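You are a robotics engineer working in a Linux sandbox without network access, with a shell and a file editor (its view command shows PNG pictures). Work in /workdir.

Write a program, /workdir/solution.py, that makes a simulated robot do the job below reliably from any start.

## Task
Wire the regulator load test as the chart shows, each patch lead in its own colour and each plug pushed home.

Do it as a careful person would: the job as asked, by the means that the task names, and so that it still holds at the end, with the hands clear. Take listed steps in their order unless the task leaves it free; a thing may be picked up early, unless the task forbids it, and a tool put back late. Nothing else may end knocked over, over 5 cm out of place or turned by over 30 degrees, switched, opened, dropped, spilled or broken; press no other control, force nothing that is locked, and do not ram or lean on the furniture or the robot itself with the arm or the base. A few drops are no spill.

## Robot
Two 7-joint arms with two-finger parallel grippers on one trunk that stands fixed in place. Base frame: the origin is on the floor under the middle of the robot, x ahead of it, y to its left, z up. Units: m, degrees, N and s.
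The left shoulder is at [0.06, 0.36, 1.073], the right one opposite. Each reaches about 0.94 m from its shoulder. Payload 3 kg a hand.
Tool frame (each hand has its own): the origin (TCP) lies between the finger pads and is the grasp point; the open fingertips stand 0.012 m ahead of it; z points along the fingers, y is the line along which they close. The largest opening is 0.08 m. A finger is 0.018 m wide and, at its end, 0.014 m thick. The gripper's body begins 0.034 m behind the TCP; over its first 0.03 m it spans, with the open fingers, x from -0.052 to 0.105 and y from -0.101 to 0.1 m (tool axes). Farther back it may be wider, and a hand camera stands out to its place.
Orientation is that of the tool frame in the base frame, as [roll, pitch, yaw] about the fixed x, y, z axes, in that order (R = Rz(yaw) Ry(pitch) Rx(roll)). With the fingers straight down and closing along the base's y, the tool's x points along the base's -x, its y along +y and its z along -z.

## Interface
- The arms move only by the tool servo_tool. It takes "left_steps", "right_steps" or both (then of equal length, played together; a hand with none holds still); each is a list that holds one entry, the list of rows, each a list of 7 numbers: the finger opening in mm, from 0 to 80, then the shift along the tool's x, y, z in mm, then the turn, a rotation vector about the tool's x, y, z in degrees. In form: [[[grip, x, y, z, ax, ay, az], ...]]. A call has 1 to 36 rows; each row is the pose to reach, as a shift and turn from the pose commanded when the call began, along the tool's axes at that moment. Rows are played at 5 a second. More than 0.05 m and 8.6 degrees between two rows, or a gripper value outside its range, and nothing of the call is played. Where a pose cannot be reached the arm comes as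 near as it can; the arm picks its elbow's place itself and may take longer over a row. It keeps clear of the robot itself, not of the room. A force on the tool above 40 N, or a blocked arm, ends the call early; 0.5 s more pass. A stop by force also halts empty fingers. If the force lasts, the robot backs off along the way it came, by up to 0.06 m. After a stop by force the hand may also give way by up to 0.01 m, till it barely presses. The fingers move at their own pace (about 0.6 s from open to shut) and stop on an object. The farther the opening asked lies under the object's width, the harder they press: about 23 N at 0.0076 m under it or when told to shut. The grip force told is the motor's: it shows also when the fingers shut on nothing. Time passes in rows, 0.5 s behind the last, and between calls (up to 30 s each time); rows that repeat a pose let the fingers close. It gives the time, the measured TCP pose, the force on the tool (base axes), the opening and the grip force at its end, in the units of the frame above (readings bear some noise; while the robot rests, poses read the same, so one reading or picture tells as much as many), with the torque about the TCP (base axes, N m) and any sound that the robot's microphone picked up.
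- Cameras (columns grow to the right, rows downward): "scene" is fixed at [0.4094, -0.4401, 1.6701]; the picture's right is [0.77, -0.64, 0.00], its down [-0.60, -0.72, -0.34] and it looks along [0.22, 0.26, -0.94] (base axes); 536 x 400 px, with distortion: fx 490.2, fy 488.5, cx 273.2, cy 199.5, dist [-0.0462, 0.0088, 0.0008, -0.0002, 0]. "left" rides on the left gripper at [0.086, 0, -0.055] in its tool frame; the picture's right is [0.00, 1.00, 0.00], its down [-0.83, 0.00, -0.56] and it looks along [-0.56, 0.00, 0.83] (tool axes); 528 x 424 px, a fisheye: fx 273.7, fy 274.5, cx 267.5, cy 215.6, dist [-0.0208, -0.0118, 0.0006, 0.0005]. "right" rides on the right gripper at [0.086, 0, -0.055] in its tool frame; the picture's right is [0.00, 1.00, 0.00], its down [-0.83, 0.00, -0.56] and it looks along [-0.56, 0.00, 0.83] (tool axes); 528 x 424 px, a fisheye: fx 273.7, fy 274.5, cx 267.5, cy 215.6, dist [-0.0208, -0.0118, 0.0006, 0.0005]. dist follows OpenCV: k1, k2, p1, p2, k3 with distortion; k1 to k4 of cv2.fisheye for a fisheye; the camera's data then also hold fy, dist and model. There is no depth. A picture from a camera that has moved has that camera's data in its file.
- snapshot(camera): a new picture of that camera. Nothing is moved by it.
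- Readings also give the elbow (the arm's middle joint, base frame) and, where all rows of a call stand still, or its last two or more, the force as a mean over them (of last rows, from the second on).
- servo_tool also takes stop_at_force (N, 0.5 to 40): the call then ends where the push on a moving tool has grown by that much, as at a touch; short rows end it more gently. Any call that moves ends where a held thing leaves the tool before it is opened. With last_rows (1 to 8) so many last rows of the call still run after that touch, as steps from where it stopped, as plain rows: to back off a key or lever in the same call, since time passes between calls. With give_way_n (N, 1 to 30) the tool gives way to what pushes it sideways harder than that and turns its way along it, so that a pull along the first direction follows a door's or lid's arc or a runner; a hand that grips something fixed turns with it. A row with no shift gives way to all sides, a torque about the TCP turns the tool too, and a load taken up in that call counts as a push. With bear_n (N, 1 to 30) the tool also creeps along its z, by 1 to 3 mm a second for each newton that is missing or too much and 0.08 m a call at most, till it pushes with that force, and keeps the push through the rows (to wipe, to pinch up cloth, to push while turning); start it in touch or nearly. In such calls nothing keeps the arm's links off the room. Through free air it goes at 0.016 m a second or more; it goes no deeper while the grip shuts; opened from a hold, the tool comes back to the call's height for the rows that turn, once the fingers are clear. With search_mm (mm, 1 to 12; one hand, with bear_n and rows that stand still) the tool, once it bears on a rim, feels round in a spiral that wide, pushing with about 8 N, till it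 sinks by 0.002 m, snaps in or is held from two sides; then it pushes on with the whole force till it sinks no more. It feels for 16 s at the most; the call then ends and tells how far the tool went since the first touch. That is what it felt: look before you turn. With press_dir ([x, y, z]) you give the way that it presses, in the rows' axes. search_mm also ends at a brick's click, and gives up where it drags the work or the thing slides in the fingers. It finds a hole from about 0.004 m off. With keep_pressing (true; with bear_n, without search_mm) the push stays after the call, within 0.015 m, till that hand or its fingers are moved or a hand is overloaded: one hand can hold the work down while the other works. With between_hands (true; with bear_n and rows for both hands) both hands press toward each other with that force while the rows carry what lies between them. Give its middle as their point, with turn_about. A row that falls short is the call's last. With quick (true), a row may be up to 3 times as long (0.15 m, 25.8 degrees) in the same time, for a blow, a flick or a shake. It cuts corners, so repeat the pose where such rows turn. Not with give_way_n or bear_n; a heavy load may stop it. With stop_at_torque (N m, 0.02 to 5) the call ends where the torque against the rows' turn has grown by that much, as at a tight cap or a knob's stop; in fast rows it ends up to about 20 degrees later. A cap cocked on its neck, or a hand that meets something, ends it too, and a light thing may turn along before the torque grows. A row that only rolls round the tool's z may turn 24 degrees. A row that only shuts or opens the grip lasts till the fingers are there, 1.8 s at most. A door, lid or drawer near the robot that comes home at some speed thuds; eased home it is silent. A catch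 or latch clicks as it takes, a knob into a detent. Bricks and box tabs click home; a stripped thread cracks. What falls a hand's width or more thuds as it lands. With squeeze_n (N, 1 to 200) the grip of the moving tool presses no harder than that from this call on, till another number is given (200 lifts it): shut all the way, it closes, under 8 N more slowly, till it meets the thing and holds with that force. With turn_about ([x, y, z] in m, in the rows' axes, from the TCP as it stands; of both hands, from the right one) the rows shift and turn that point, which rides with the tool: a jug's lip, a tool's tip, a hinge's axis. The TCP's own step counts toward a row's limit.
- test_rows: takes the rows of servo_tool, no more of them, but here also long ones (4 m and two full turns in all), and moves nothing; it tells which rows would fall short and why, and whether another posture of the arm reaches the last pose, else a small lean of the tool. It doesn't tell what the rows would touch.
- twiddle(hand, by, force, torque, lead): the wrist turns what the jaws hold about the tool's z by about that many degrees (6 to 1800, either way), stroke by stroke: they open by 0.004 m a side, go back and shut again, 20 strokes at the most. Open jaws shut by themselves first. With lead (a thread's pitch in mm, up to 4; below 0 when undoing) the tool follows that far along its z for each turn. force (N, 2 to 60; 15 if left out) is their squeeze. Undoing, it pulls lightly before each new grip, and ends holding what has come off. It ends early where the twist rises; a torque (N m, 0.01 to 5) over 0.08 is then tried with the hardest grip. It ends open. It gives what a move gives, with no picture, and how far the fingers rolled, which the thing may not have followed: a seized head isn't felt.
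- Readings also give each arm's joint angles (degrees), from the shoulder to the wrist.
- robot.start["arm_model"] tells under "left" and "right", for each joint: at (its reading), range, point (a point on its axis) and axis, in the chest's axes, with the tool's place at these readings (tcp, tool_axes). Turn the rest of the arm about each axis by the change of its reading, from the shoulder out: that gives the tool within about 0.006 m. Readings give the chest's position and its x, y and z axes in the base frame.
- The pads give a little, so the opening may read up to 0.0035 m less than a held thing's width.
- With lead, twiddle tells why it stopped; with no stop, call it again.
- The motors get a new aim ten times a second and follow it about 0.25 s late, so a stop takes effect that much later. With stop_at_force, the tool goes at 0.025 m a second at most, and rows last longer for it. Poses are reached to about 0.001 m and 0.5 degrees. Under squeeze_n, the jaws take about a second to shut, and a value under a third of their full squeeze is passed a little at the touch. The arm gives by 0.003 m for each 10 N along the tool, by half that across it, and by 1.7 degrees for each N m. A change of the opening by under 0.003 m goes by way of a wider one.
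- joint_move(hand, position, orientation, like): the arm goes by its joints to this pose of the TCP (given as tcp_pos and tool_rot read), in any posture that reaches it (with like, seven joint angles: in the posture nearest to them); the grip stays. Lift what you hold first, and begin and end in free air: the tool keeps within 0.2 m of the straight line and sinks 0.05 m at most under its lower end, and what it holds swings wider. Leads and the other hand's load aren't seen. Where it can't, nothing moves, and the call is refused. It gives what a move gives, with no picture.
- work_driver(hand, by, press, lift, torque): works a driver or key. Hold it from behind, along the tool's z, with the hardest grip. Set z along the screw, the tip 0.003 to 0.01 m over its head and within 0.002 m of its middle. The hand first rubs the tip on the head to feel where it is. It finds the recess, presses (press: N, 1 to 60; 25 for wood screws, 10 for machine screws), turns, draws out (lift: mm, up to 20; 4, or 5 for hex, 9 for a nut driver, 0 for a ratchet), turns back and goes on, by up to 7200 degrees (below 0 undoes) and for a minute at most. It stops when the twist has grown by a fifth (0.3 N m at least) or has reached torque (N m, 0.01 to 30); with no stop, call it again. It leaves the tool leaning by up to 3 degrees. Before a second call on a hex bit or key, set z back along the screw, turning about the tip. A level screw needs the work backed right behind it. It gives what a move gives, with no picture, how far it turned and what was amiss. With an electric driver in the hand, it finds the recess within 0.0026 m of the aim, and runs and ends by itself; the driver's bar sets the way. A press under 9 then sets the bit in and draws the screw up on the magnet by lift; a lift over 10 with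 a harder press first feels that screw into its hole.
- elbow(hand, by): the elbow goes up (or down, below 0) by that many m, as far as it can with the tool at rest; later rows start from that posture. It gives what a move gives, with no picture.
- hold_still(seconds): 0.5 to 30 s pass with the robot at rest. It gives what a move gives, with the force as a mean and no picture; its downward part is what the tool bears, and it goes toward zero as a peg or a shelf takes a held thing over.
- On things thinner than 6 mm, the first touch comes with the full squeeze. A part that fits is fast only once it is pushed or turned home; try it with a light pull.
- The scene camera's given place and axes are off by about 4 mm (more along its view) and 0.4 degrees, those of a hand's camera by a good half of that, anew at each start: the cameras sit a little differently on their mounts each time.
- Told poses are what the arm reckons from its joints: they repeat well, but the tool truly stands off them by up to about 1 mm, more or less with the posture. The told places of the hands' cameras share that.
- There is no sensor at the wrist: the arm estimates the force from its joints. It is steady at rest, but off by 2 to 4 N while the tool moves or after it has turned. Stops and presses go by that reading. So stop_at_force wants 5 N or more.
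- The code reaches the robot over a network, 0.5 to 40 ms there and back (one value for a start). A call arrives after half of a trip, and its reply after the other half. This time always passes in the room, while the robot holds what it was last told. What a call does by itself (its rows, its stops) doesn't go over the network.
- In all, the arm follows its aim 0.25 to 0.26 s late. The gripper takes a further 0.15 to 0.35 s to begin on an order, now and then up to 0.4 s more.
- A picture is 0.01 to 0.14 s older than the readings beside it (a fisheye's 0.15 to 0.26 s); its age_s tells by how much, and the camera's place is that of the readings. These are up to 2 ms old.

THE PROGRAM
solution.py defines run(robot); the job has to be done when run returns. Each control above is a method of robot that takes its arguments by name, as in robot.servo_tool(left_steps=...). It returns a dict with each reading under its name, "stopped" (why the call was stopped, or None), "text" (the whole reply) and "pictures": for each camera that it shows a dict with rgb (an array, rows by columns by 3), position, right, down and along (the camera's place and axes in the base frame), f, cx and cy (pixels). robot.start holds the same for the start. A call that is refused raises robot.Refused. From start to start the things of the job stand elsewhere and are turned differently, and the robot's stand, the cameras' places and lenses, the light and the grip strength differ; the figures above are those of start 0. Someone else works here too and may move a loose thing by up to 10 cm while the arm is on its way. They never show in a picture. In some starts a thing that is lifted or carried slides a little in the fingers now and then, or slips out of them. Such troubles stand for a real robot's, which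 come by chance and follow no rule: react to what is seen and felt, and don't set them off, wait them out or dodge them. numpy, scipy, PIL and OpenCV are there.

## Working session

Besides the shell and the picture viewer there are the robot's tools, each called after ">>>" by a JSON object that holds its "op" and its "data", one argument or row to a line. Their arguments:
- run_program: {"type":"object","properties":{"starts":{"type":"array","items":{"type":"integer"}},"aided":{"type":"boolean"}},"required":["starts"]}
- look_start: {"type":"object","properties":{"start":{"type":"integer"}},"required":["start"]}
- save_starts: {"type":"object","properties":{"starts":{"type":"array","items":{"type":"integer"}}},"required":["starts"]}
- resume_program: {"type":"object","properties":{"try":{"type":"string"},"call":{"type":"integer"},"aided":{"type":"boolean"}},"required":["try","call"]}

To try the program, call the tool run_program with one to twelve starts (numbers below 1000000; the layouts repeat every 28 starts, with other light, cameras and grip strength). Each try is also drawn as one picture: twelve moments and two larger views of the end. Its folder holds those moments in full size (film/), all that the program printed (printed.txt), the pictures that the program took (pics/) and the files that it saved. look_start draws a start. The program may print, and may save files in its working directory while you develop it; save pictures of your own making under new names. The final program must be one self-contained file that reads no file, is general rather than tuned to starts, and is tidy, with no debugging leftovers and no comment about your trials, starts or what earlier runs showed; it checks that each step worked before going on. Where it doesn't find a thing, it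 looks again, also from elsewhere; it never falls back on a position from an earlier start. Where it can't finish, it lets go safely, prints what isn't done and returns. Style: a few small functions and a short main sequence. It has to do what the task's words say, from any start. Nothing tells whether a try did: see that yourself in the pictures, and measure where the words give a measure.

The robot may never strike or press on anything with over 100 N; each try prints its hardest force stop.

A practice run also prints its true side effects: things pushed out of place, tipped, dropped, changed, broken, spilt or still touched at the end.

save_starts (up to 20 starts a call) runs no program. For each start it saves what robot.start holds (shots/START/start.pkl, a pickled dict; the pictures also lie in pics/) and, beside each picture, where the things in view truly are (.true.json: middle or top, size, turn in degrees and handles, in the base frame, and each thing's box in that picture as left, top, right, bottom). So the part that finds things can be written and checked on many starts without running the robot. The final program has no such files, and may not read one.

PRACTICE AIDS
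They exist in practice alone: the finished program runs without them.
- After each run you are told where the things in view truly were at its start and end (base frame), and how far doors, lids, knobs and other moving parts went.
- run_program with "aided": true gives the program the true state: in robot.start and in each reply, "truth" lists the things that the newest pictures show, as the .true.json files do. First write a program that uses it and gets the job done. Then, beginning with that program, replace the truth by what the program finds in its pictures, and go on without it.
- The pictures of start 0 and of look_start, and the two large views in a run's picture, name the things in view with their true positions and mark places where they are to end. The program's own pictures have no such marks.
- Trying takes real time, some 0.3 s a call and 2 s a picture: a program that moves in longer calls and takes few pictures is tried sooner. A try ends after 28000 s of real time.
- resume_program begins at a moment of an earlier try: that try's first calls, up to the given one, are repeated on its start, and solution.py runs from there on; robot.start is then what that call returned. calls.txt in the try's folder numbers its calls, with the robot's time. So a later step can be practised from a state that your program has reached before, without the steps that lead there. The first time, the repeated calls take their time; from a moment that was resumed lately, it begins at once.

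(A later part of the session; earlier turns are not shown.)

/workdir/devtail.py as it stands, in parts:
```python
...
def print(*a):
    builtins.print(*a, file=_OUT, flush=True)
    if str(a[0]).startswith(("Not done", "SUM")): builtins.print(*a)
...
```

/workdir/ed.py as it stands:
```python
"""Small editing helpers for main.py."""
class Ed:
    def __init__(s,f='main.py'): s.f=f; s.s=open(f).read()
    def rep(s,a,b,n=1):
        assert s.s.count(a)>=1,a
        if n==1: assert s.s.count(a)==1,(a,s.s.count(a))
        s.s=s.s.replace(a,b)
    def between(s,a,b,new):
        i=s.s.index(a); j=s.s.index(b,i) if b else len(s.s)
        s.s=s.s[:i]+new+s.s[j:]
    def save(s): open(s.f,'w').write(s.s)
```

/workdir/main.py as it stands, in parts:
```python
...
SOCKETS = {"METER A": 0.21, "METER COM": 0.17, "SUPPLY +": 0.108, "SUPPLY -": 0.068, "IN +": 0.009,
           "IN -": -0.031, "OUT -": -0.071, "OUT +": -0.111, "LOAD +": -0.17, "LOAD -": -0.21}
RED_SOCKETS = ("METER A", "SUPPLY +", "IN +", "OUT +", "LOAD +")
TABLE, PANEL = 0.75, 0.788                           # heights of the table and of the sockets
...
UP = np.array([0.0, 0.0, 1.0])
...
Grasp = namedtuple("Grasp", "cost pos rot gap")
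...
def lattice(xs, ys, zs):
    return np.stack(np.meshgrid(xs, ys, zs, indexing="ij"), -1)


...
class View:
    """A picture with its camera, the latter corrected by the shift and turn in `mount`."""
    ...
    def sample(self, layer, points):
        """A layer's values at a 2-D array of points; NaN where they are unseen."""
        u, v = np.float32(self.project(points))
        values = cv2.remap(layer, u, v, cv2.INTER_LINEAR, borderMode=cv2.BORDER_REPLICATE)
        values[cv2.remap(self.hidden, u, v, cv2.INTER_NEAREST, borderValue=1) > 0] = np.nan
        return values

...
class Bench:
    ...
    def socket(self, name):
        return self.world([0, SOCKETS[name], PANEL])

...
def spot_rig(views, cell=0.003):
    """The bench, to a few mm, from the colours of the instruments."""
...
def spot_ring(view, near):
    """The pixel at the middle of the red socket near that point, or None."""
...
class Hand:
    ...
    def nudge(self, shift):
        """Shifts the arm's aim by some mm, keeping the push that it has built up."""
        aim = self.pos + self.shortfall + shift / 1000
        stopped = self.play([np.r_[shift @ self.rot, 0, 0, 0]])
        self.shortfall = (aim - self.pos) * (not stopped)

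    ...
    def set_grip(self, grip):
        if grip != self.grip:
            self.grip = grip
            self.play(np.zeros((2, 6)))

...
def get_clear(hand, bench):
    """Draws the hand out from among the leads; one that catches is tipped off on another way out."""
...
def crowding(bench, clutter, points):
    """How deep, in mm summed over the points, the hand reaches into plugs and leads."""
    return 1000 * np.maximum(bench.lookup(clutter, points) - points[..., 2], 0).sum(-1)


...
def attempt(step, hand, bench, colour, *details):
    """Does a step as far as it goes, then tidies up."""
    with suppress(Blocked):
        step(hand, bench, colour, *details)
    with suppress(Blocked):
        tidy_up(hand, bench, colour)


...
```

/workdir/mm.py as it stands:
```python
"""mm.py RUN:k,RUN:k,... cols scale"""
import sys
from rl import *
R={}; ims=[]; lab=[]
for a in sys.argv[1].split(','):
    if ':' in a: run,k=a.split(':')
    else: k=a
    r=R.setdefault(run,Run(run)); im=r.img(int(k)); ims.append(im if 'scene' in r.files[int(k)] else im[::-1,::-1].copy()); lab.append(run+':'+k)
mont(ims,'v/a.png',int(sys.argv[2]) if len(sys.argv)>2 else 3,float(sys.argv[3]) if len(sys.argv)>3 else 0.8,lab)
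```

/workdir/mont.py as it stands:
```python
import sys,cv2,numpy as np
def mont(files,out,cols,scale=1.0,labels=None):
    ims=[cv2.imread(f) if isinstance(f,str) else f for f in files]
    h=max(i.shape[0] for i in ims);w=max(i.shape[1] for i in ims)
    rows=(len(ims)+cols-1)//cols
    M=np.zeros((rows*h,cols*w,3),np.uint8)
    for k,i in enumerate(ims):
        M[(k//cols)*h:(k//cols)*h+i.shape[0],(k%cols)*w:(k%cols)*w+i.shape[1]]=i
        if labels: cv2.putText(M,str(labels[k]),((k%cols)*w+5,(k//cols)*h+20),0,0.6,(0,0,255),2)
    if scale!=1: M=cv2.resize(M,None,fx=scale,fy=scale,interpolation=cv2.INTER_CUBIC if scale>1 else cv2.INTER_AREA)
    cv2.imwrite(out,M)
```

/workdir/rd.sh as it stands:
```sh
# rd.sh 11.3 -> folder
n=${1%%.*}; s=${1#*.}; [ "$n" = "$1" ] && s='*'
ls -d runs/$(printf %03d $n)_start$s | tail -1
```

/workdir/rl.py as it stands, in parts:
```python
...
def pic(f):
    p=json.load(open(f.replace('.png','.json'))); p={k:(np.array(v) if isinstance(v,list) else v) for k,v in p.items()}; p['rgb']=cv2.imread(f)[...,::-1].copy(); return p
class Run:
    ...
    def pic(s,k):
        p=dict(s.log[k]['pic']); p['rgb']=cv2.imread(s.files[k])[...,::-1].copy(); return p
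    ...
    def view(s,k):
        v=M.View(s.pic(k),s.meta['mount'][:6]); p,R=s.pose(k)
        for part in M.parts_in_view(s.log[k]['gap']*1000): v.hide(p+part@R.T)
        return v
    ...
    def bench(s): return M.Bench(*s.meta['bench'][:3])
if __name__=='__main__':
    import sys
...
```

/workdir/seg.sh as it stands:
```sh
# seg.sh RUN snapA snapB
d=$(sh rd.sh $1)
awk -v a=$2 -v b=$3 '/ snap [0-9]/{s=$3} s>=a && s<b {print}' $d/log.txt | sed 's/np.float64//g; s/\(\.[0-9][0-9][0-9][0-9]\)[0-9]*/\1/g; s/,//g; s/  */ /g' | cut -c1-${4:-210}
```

View /workdir/v/a.png

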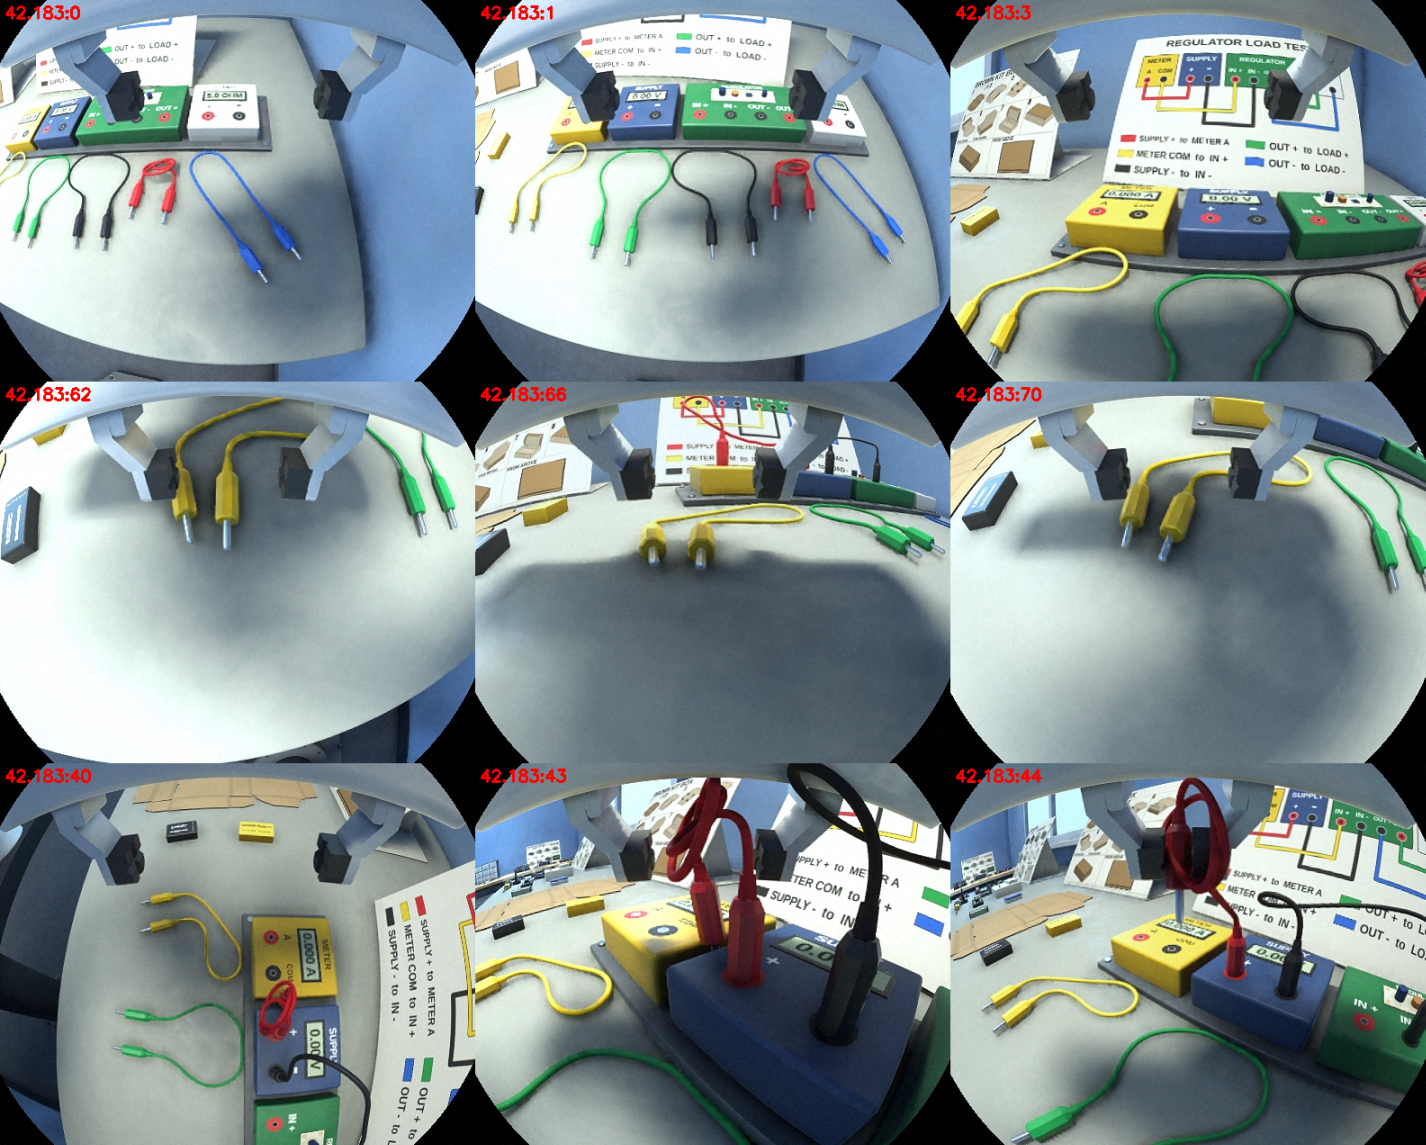

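```bash
cd /workdir && cat > t23.py <<'EOF'
"""rough rig estimate from the first three views, over all runs"""
import glob,sys,numpy as np, main as M
from main import *
from rl import Run
from multiprocessing import Pool
M.print=lambda *a:None
def one(d):
    a=d[5:].replace('_start','.').lstrip('0'); r=Run(a); b=r.bench(); r.meta['mount']=np.zeros(6)
    V=[r.view(k) for k in range(7)]
    g=spot_rig(V[:3])
    marks=[sum(spot_ring(v,g.socket(n)) is not None for n in RED_SOCKETS) for v in V]
    err=max(np.linalg.norm(g.socket(n)-b.socket(n)) for n in SOCKETS)
    return '%5.1f %s %s %d %s %d'%(err*1000,a,((g.origin-b.origin)[:2]*1000).round(),g.yaw,marks,sum(marks))
if __name__=='__main__':
    with Pool(4) as p: out=p.map(one,sorted(glob.glob('runs/02[126]_*')+glob.glob('runs/042_*')))
    out.sort(); print(len(out)); print('\n'.join(out[::8]+out[-10:])); print(sorted(int(o.split()[-1]) for o in out))
EOF
python3 t23.py 2>&1 | tail -24
```

```text
numpy/lib/_function_base_impl.py:3065: RuntimeWarning: invalid value encountered in divide
  c /= stddev[:, None]
numpy/lib/_function_base_impl.py:3066: RuntimeWarning: invalid value encountered in divide
  c /= stddev[None, :]
48
  0.6 42.187 [ 0. -1.] 0 [2, 1, 2, 3, 3, 3, 3] 17
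  4.6 21.7 [-1.  2.] 1 [2, 1, 2, 3, 3, 3, 3] 17
  5.3 21.4 [1. 3.] 1 [2, 1, 2, 3, 3, 3, 3] 17
  6.7 22.25 [-2. -4.] 1 [2, 1, 2, 3, 3, 3, 3] 17
  8.2 22.24 [-4. -2.] 1 [2, 1, 1, 3, 3, 3, 3] 16
 10.4 21.11 [-7. -0.] 1 [2, 1, 2, 3, 3, 3, 3] 17
  9.6 26.143 [-6. -3.] 1 [1, 1, 1, 3, 3, 3, 3] 15
 10.0 42.194 [-6.  0.] 1 [2, 1, 2, 3, 3, 3, 3] 17
 10.4 21.11 [-7. -0.] 1 [2, 1, 2, 3, 3, 3, 3] 17
 10.6 21.16 [-7. -3.] -1 [2, 1, 2, 3, 3, 3, 3] 17
 11.3 22.14 [-8.  0.] 1 [2, 2, 2, 3, 3, 3, 3] 18
 11.4 21.14 [-8.  0.] 1 [2, 1, 2, 3, 3, 3, 3] 17
 12.6 42.177 [-8. -4.] 1 [2, 1, 1, 3, 3, 3, 3] 16
 28.5 42.186 [-13.  -4.] 4 [2, 1, 0, 1, 1, 3, 3] 11
 29.2 22.19 [-15.  -2.] 4 [2, 1, 0, 1, 1, 3, 3] 11
 39.7 42.183 [-18.   0.] 6 [2, 0, 0, 0, 0, 2, 2] 6
[6, 11, 11, 14, 14, 14, 15, 15, 15, 15, 16, 16, 16, 16, 16, 16, 16, 16, 17, 17, 17, 17, 17, 17, 17, 17, 17, 17, 17, 17, 17, 17, 17, 17, 17, 17, 17, 17, 17, 17, 17, 17, 17, 17, 17, 17, 17, 18]
```

```bash
cd /workdir && cat > t24.py <<'EOF'
import numpy as np, main as M, cv2
from main import *
from rl import Run
from mont import mont
ims=[]
for a in ('42.183','42.186','22.19','42.187'):
    r=Run(a); r.meta['mount']=np.zeros(6); V=[r.view(k) for k in range(3)]; cell=0.003
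    plane = lattice(np.arange(0.4, 1.05, cell), np.arange(-0.8, 0.4, cell), PANEL)[:, :, 0]
    seen = sum(np.nan_to_num(view.sample(np.dstack([view.colour[name] for name in ("red", "yellow", "green", "blue")]), plane)) for view in V)
    im=np.clip(seen@np.array([[0,0,1],[0,1,1],[0,1,0],[1,0,0]])*90,0,255).astype(np.uint8)
    ims.append(cv2.resize(im[::-1,::-1],None,fx=2,fy=2))
mont(ims,'v/a.png',2,1,['183','186','19','187'])
EOF
python3 t24.py
```

```text
(no output)
```

View /workdir/v/a.png

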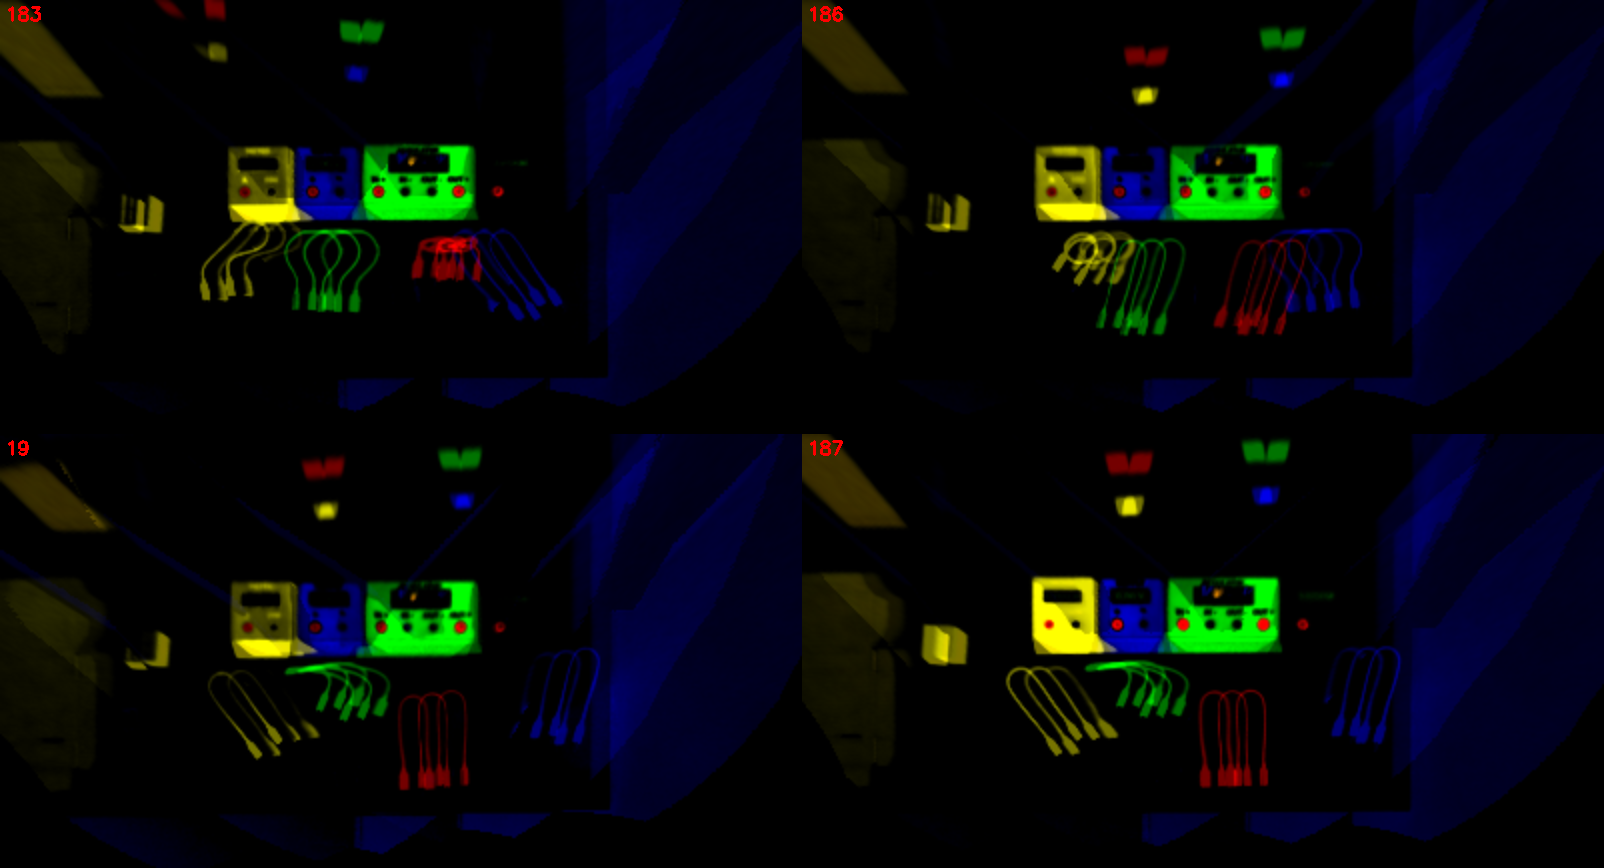

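```bash
cd /workdir && cat > p1.py <<'EOF'
from ed import Ed
e=Ed()
e.rep('''"""The red, yellow, green and blue of the rig's top, seen from above."""''','''"""The red, yellow, green and blue of the rig's top and front, seen from above."""''')
e.rep("(np.abs(x - 0.025) < 0.045)","(np.abs(x - 0.014) < 0.056)")
e.rep("np.dstack([10 * rings] + boxes)","np.dstack([20 * rings] + boxes)")
e.rep('''    if np.corrcoef(red[row:row + 89, col:col + 89].ravel(), ring.ravel())[0, 1] > 0.85:''','''    if fits.max() > 1 and np.corrcoef(red[row:row + 89, col:col + 89].ravel(), ring.ravel())[0, 1] > 0.85:''')
e.rep('''        if hand.pos[2] > grasp.pos[2] + 0.004:
            break
''','''        if hand.pos[2] > grasp.pos[2] + 0.004:
            hand.nudge(-1.5 * UP)
            hand.set_grip(min(grasp.gap + 30, 80))    # a finger that rests on another plug draws it aside
            break
''')
e.save()
EOF
python3 p1.py; python3 t23.py 2>&1 | tail -12; ls shots | tr '\n' ' '; cat > t25.py <<'EOF'
import glob,pickle,numpy as np, main as M
from main import *
from rl import Run,pic
out=[]
for d in sorted(glob.glob('runs/02[126]_*')+glob.glob('runs/042_*')):
    a=d[5:].replace('_start','.').lstrip('0'); r=Run(a); b=r.bench()
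    g=spot_rig([View(pic(f)) for f in glob.glob(d+'/pics/000_*.png')])
    out.append((round(1000*max(np.linalg.norm(g.socket(n)-b.socket(n)) for n in SOCKETS)),a,((g.origin-b.origin)[:2]*1000).round().tolist(),g.yaw))
print(sorted(out)[-8:])
EOF
python3 t25.py; cat > e10.py <<'EOF'
def experiment(robot, hand, bench, info):
    colour = info["colour"]; n = len(bench.plugged)
    bench.last_seen[colour] = hand.pos
    get_clear(hand, bench)
    for k in range(5):
        if len(bench.plugged) > n: break
        attempt(advance, hand, bench, colour)
        print("==", colour, sorted(bench.plugged), len(bench.plugged) > n)
EOF
python3 mkx.py e10.py 42.183:62,42.178:46,42.178:66,42.177:28
```

```text
  5.3 26.151 [-5.  1.] 0 [2, 1, 1, 3, 3, 3, 3] 16
  5.0 21.16 [-4. -3.] 0 [2, 1, 2, 3, 3, 3, 3] 17
  5.1 21.10 [-1. -0.] -1 [2, 1, 2, 3, 3, 3, 3] 17
  5.3 26.151 [-5.  1.] 0 [2, 1, 1, 3, 3, 3, 3] 16
  5.7 26.143 [-6.  0.] 0 [1, 1, 1, 3, 3, 3, 3] 15
  6.1 26.135 [-2. -3.] 1 [2, 0, 1, 3, 3, 3, 3] 15
  6.6 42.177 [-5. -4.] 0 [2, 1, 1, 3, 3, 3, 3] 16
  7.2 42.183 [-3.  3.] 1 [2, 2, 2, 3, 3, 3, 3] 18
  7.4 21.11 [-4. -0.] 1 [2, 1, 2, 3, 3, 3, 3] 17
  8.0 26.108 [ 2. -5.] 1 [2, 1, 2, 3, 3, 3, 3] 17
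  8.5 21.3 [-5. -0.] 1 [2, 1, 1, 3, 3, 3, 3] 16
[14, 14, 14, 15, 15, 15, 15, 15, 16, 16, 16, 16, 16, 16, 16, 16, 17, 17, 17, 17, 17, 17, 17, 17, 17, 17, 17, 17, 17, 17, 17, 17, 17, 17, 17, 17, 17, 17, 17, 17, 17, 17, 17, 17, 17, 17, 18, 18]
0 1 10 11 12 13 14 15 16 17 18 19 2 20 21 22 23 24 25 26 27 3 4 5 6 7 8 9 [(8, '22.27', [-0.0, -7.0], 1), (8, '26.126', [2.0, -5.0], 1), (8, '42.172', [4.0, 3.0], 1), (8, '42.178', [-5.0, -0.0], 1), (9, '21.13', [-5.0, -3.0], 1), (9, '26.143', [-3.0, -6.0], -1), (10, '21.3', [-8.0, 6.0], 0), (14, '22.19', [9.0, -5.0], 1)]
042_start183 call 460
042_start178 call 376
042_start178 call 563
042_start177 call 209
```

>>> {"op": "resume_program", "data": {
  "try": "042_start183",
  "call": 460,
  "aided": true
}}

```text
start 183: the program ran to its end; ended at 832 s after 91 calls; force stops 1, the hardest at 40 N; side effects: none; picture: runs/043_start183/film.png
truly, at the start (base frame, m): yellow patch lead middle [0.702, 0.048, 0.756]; yellow patch plug middle [0.623, 0.1, 0.756], turned -80.0 degrees; yellow patch plug middle [0.63, 0.057, 0.756], turned -80.0 degrees; green patch lead middle [0.69, -0.086, 0.753]; green patch plug middle [0.606, -0.054, 0.756], turned -95.0 degrees; green patch plug middle [0.602, -0.098, 0.756], turned -95.0 degrees; black patch lead middle [0.696, -0.191, 0.753]; black patch plug middle [0.614, -0.187, 0.756], turned -86.0 degrees; black patch plug middle [0.617, -0.231, 0.756], turned -86.0 degrees; red patch lead middle [0.7, -0.291, 0.761]; red patch plug middle [0.659, -0.264, 0.756], turned -96.0 degrees; red patch plug middle [0.654, -0.307, 0.756], turned -96.0 degrees; blue patch lead middle [0.678, -0.372, 0.753]; blue patch plug middle [0.587, -0.405, 0.756], turned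 -57.0 degrees; blue patch plug middle [0.611, -0.442, 0.756], turned -57.0 degrees; logic analyser middle [0.64, 0.23, 0.758], turned 7.0 degrees
truly, at the end (base frame, m): yellow patch lead middle [0.75, -0.233, 0.815]; yellow patch plug middle [0.65, -0.22, 0.756], turned 59.0 degrees; yellow patch plug middle [0.764, -0.171, 0.799], turned -90.0 degrees; green patch lead middle [0.69, -0.09, 0.753]; green patch plug middle [0.603, -0.055, 0.756], turned -96.0 degrees; green patch plug middle [0.604, -0.1, 0.756], turned -97.0 degrees; black patch lead middle [0.795, -0.144, 0.842]; black patch plug middle [0.764, -0.112, 0.799], turned -44.0 degrees; black patch plug middle [0.764, -0.211, 0.799], turned -88.0 degrees; red patch lead middle [0.765, 0.006, 0.837]; red patch plug middle [0.764, 0.03, 0.799], turned 91.0 degrees; red patch plug middle [0.764, -0.072, 0.802], turned -93.0 degrees; blue patch lead middle [0.678, -0.372, 0.753]; blue patch plug middle [0.587, -0.405, 0.756], turned -57.0 degrees; blue patch plug middle [0.611, -0.442, 0.756], turned -57.0 degrees; wiring chart middle [1.0, -0.118, 0.883], turned -99.0 degrees
truly, parts that move: brown kit box inner wall turns from 90 (shut) to 0 (open) degrees: 0 at the start, 0 to 0 on the way, 0 at the end
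SUM 42.183:62
SUM z [0.756, 0.756, 0.756, 0.756, 0.756, 0.802] 10
SUM cpu 9 calls 91 pics 12 yel- yel+
```

```bash
cd /workdir && python3 at.py 43.183 all;  W=1200 python3 at.py 42.183 19-19 | cut -c400-; python3 mm.py 42.183:115,116,117,118,119,120,121,122,123,42.178:46,62,66 4 0.75
```

```text
--- 43.183
0 - [0-3] yel R(-147,258,756;-11,-1)(-139,282,756;1,-2) G4.8/g65/l92/t0 C.77 e(-1,0,1;p4/0) G3.5/g65/l91/t-10 STOP#25:the_force_on_the_tool_passe
1 + [4-9] yel R(-135,284,757;40,-2)(-155,249,756;31,3) G0.8/g22/l67/t20 C.78 e(-1,1,0;p0/0) G0.0/g22/l70/t20 lay H.59(1.4)/.52(0.8) e(0,1,0;p90/90) pk6.9 push8:15.9:16S yel:.71/-/0.6
2 - [10-11] end 

60(-0.4)/.60(2.7) e(-1,1,0;p90/89) pk6.5 push10:14.1:21S push6:12.7:18S yel:.66/-/2.6 POP H.62(0.0)/.61(0.6) e(-1,1,1;p90/89) pk5.3 push9:13.6:22 push8:12.6:21 lay
```

View /workdir/v/a.png

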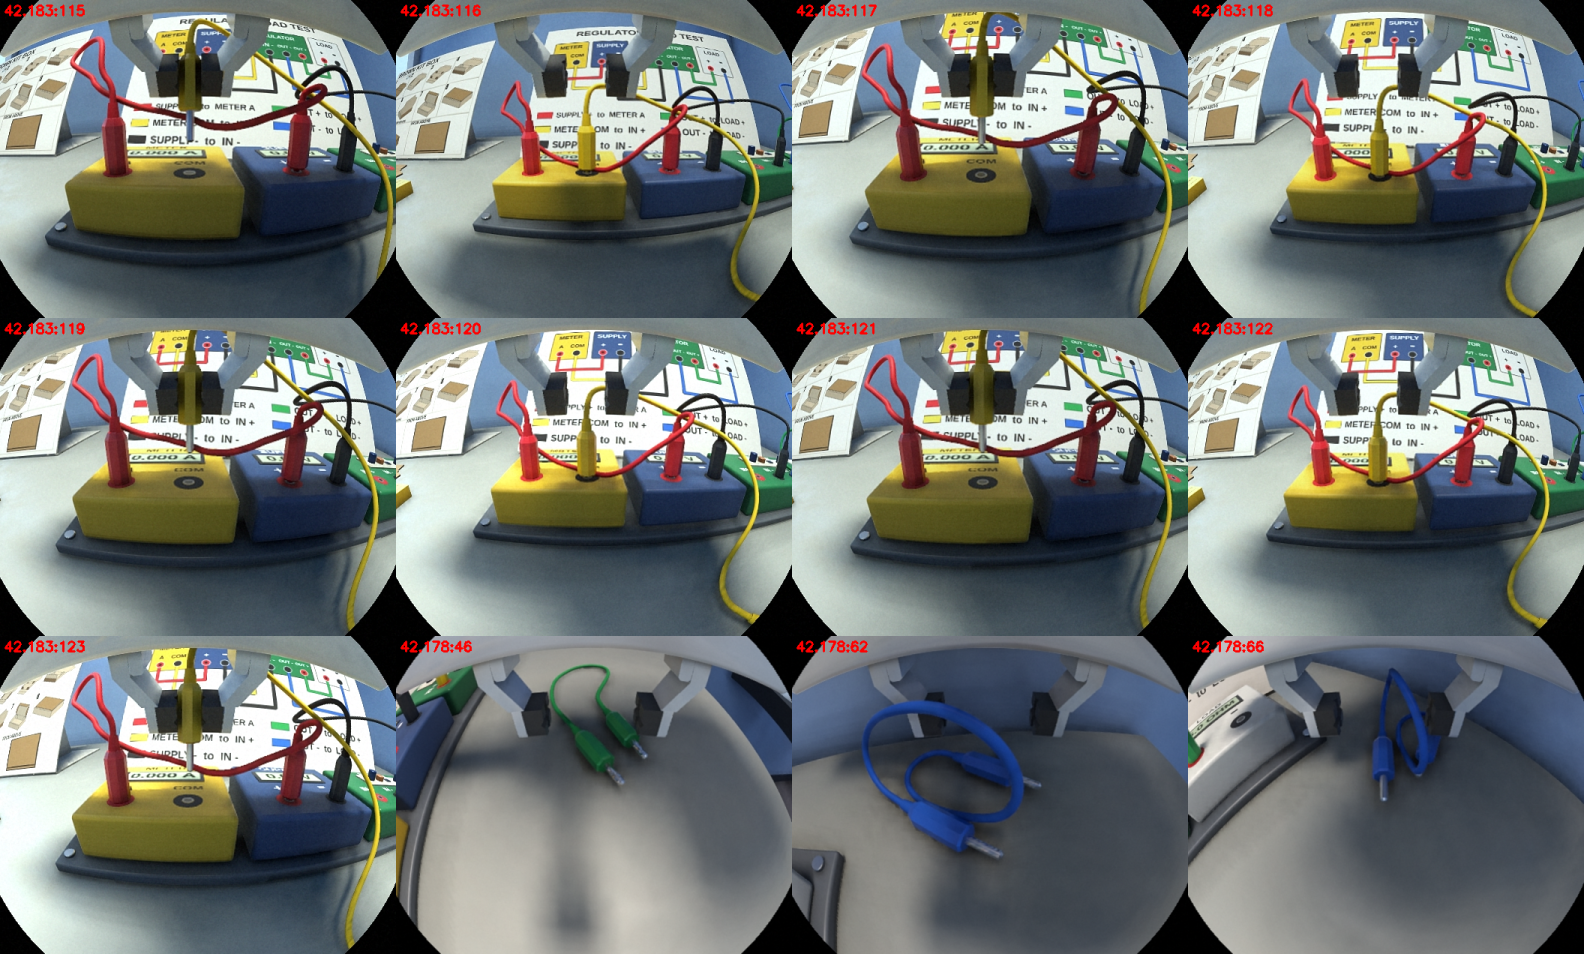

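```bash
cd /workdir && cat > p1.py <<'EOF'
from ed import Ed
e=Ed()
e.rep('''                free.append(Grasp(cost + 150 * abs(ahead) + (10 - play) / 20 + crowding(bench, clutter, points) / 15,
                                  pos, rot, gap))''','''                crowded = 3.5 * np.tanh(crowding(bench, clutter, points) / 50)
                free.append(Grasp(cost + 150 * abs(ahead) + (10 - play) / 20 + crowded, pos, rot, gap))''')
e.save()
EOF
python3 p1.py; python3 at.py 26.128 11-13 | cut -c1-200;  python3 at.py 26.135 2-4 | cut -c1-200; python3 mkx.py e10.py 42.183:62,42.178:46,26.151:46,42.170:36
```

```text
--- 26.128
11 - [83-86] gre R(-198,88,756;-22,-1)(-197,105,756;-7,-2) G5.1/g65/l93/t0 C.7 e(0,1,0;p0/0) G4.1/g65/l90/t0 STOP#634:the_force_on_the_tool_passe
12 - [87-90] gre R(-196,77,757;-75,-4)(-191,102,757;-58,-5) G1.4/g22/l65/t30 C.7 e(0,0,0;p0/0) G1.2/g22/l60/t30
13 - [91-95] gre R(-185,100,757;-56,-3)(-191,81,756;-71,-1) G2.5/g22/l123/t-30 C.56 e(1,-2,0;p0/0) G2.7/g22/l120/t-30 lay STOP#703:the_force_on_the_tool_passe H.32(-2.6)/.40(-10.3) e(1,2,1;p66/69) lay
--- 26.135
2 - [19-22] red R(-161,-89,757;9,0)(-149,-101,756;1,-1) G3.1/g27/l60/t30 C.68 e(2,-2,0;p0/0) G3.8/g34/l50/t40
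3 - [23-26] red R(-146,-101,756;-10,-1)(-163,-83,756;3,-1) G1.7/g22/l91/t0 C.73 e(1,-1,0;p0/0) G1.0/g22/l90/t0
4 + [27-32] red R(-163,-83,757;3,-2)(-145,-101,757;-10,-3) G1.9/g22/l53/t40 C.74 e(1,-2,0;p0/0) G1.8/g22/l60/t30 lay H.46(7.5)/.39(13.0) e(0,-1,1;p90/89) pk6.6 push9:15.7:21S red:.69/-/-0.6
042_start183 call 460
042_start178 call 376
026_start151 call 422
042_start170 call 287
```

>>> {"op": "resume_program", "data": {
  "try": "042_start183",
  "call": 460,
  "aided": true
}}

```text
start 183: the program ran to its end; ended at 1005 s after 228 calls; force stops 0; side effects: none; picture: runs/044_start183/film.png
truly, at the start (base frame, m): yellow patch lead middle [0.702, 0.048, 0.756]; yellow patch plug middle [0.623, 0.1, 0.756], turned -80.0 degrees; yellow patch plug middle [0.63, 0.057, 0.756], turned -80.0 degrees; green patch lead middle [0.69, -0.086, 0.753]; green patch plug middle [0.606, -0.054, 0.756], turned -95.0 degrees; green patch plug middle [0.602, -0.098, 0.756], turned -95.0 degrees; black patch lead middle [0.696, -0.191, 0.753]; black patch plug middle [0.614, -0.187, 0.756], turned -86.0 degrees; black patch plug middle [0.617, -0.231, 0.756], turned -86.0 degrees; red patch lead middle [0.7, -0.291, 0.761]; red patch plug middle [0.659, -0.264, 0.756], turned -96.0 degrees; red patch plug middle [0.654, -0.307, 0.756], turned -96.0 degrees; blue patch lead middle [0.678, -0.372, 0.753]; blue patch plug middle [0.587, -0.405, 0.756], turned -57.0 degrees; blue patch plug middle [0.611, -0.442, 0.756], turned -57.0 degrees; logic analyser middle [0.64, 0.23, 0.758], turned 7.0 degrees
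truly, at the end (base frame, m): yellow patch lead middle [0.734, -0.087, 0.805]; yellow patch plug middle [0.764, -0.01, 0.802], turned -96.0 degrees; yellow patch plug middle [0.633, -0.13, 0.757], turned -39.0 degrees; green patch lead middle [0.69, -0.09, 0.753]; green patch plug middle [0.603, -0.054, 0.756], turned -99.0 degrees; green patch plug middle [0.604, -0.099, 0.756], turned -96.0 degrees; black patch lead middle [0.795, -0.143, 0.842]; black patch plug middle [0.764, -0.112, 0.799], turned -44.0 degrees; black patch plug middle [0.764, -0.211, 0.799], turned -88.0 degrees; red patch lead middle [0.77, 0.003, 0.821]; red patch plug middle [0.764, 0.03, 0.799], turned 91.0 degrees; red patch plug middle [0.764, -0.071, 0.802], turned -95.0 degrees; blue patch lead middle [0.678, -0.372, 0.753]; blue patch plug middle [0.587, -0.405, 0.756], turned -57.0 degrees; blue patch plug middle [0.611, -0.442, 0.756], turned -57.0 degrees; logic analyser middle [0.64, 0.23, 0.758], turned 7.0 degrees
truly, parts that move: brown kit box right front ear turns from 90 (shut) to 0 (open) degrees: -0 at the start, -0 to -0 on the way, -0 at the end; brown kit box right side turns from 90 (shut) to 0 (open) degrees: 0 at the start, 0 to 0 on the way, 0 at the end; brown kit box inner wall turns from 90 (shut) to 0 (open) degrees: 0 at the start, 0 to 0 on the way, 0 at the end; brown kit box wall top turns from 90 (shut) to 0 (open) degrees: -0 at the start, -0 to -0 on the way, -0 at the end; brown kit box left front ear turns from 90 (shut) to 0 (open) degrees: -0 at the start, -0 to -0 on the way, -0 at the end
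SUM 42.183:62
SUM z [0.756, 0.756, 0.756, 0.756, 0.757, 0.802, 0.802] 10
SUM cpu 12 calls 228 pics 20 yel- yel+
```

```bash
cd /workdir && W=900 python3 at.py 44.183 all; python3 mm.py 44.183:8,9,10,11,12,13,14,15 4 0.75; sh seg.sh 44.183 10 11 120 | sed 's/q \[[^]]*\]//' | head -24
```

```text
--- 44.183
0 - [0-3] yel R(-147,258,756;-11,0)(-139,282,757;1,-3) G4.1/g22/l70/t20 C.79 e(0,0,0;p0/0) G3.4/g22/l70/t20
1 + [4-17] yel R(-147,258,757;-11,0)(-139,287,757;-1,-4) G2.1/g18/l84/t10 C.77 e(0,0,0;p0/0) G1.5/g18/l80/t10 lay H.57(7.0)/.5(5.4) e(2,0,0;p90/84) pk-0.2,0.2,-0.1,5.3 str-5.6 push10:14.8:20S yel:.64/-/2.0 POP H.61(-0.5)/.60(-4.0) e(-1,1,1;p90/89) pk5.7 push9:14.7:20S yel:.71/-/2.2 POP H.62(-0.1)/.62(1.2) e(-1,1,0;p90/89) pk5.3 push8:15.4:17S yel:.71/-/2.2 POP H.63(0.0)/.63(2.7) e(-1,1,0;p90/89) pk6.0 push7:14.5:19S yel:.7/-/2.0 POP H.62(-1.0)/.62(-1.2) e(-2,1,0;p90/89) pk4.9 sea11.2 push5:13.9:19S push7:14.4:21S yel:.68/-/2.6
2 - [18-19] end 
 #104 snap 10
 held fit [(0.611 [-0.5 -0.0 -0.0 -0.4]) (0.609 [-0.3 0.1 -4.0 -0.4])]
 TRUE prior yellow err [-1.4 1.2 0.3] pitch 89.9 true 89 yaw -0.1 true 1
 TRUE held yellow err [-1.4 0.8 0.8] pitch 89.9 true 89 yaw -0.1 true 1
 #105 t842 servo [0.7606 -0.0088 0.8385] [180.0 31.9 -179.8] F [-0.2 0.5 0.2] gap 0.0115  {'sto
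 #106 t843 servo [0.7605 -0.0088 0.8225] [180.0 31.9 -179.7] F [-0.5 0.9 1.9] gap 0.0115  {'sto
 #107 t844 servo [0.7612 -0.0001 0.822] [-180.0 31.9 179.8] F [-0.7 -0.3 1.2] gap 0.0115  {'sto
 #108 t846 servo [0.7607 -0.0181 0.822] [-180.0 31.9 179.8] F [1.2 -0.1 -2.3] gap 0.0115  {'sto
 #109 t847 servo [0.7606 -0.0088 0.8219] [-179.7 32.2 -179.7] F [-1.2 -0.1 1.2] gap 0.0115  {'s
 #110 t848 servo [0.7766 -0.0085 0.822] [179.7 32.0 180.0] F [-1.7 -1.1 -0.2] gap 0.0115  {'sto
 #111 t851 servo [0.7363 -0.009 0.8221] [-179.8 32.3 -179.7] F [1.2 0.4 -0.1] gap 0.0115  {'sto
 #112 t852 servo [0.7359 -0.0091 0.8384] [179.9 31.6 -179.9] F [-0.3 -0.5 -1.0] gap 0.0115  {'s
 #113 t854 servo [0.7605 -0.0083 0.8392] [179.7 32.0 180.0] F [0.2 0.9 -0.1] gap 0.0115  {'stop
 #114 t855 servo [0.7608 -0.0091 0.8269] [-179.7 32.1 179.8] F [1.2 0.3 0.3] gap 0.0115  
 #115 t855 servo [0.7604 -0.009 0.8242] [-179.7 32.1 -179.7] F [1.6 -0.3 -0.1] gap 0.0115  
 #116 t857 servo [0.7604 -0.0089 0.8158] [-179.7 32.2 -179.7] F [-0.9 0.8 3.8] gap 0.0115  {'st
 pecks [5.7]
 #117 t858 servo [0.7606 -0.0089 0.8126] [-179.7 32.2 -179.7] F [-1.1 1.1 5.0] gap 0.0115  
 #118 t858 servo [0.7605 -0.009 0.8117] [-179.7 32.2 -179.7] F [-2.0 0.0 7.5] gap 0.0115  
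 #119 t859 servo [0.7603 -0.0088 0.8108] [-179.8 32.5 -179.8] F [0.3 -1.0 10.9] gap 0.0115  
 #120 t860 servo [0.7602 -0.009 0.8099] [-179.8 32.5 -179.9] F [-0.6 -1.6 12.1] gap 0.0115  
 #121 t861 servo [0.7605 -0.0089 0.8085] [-179.8 32.5 -179.9] F [-0.8 -0.9 13.5] gap 0.0115  
 #122 t861 servo [0.7604 -0.009 0.8082] [-179.9 32.7 -179.9] F [0.9 -1.4 15.8] gap 0.0115  
 #123 t862 servo [0.7602 -0.0091 0.8076] [-179.9 32.8 -179.9] F [-0.5 -2.0 18.4] gap 0.0115  
```

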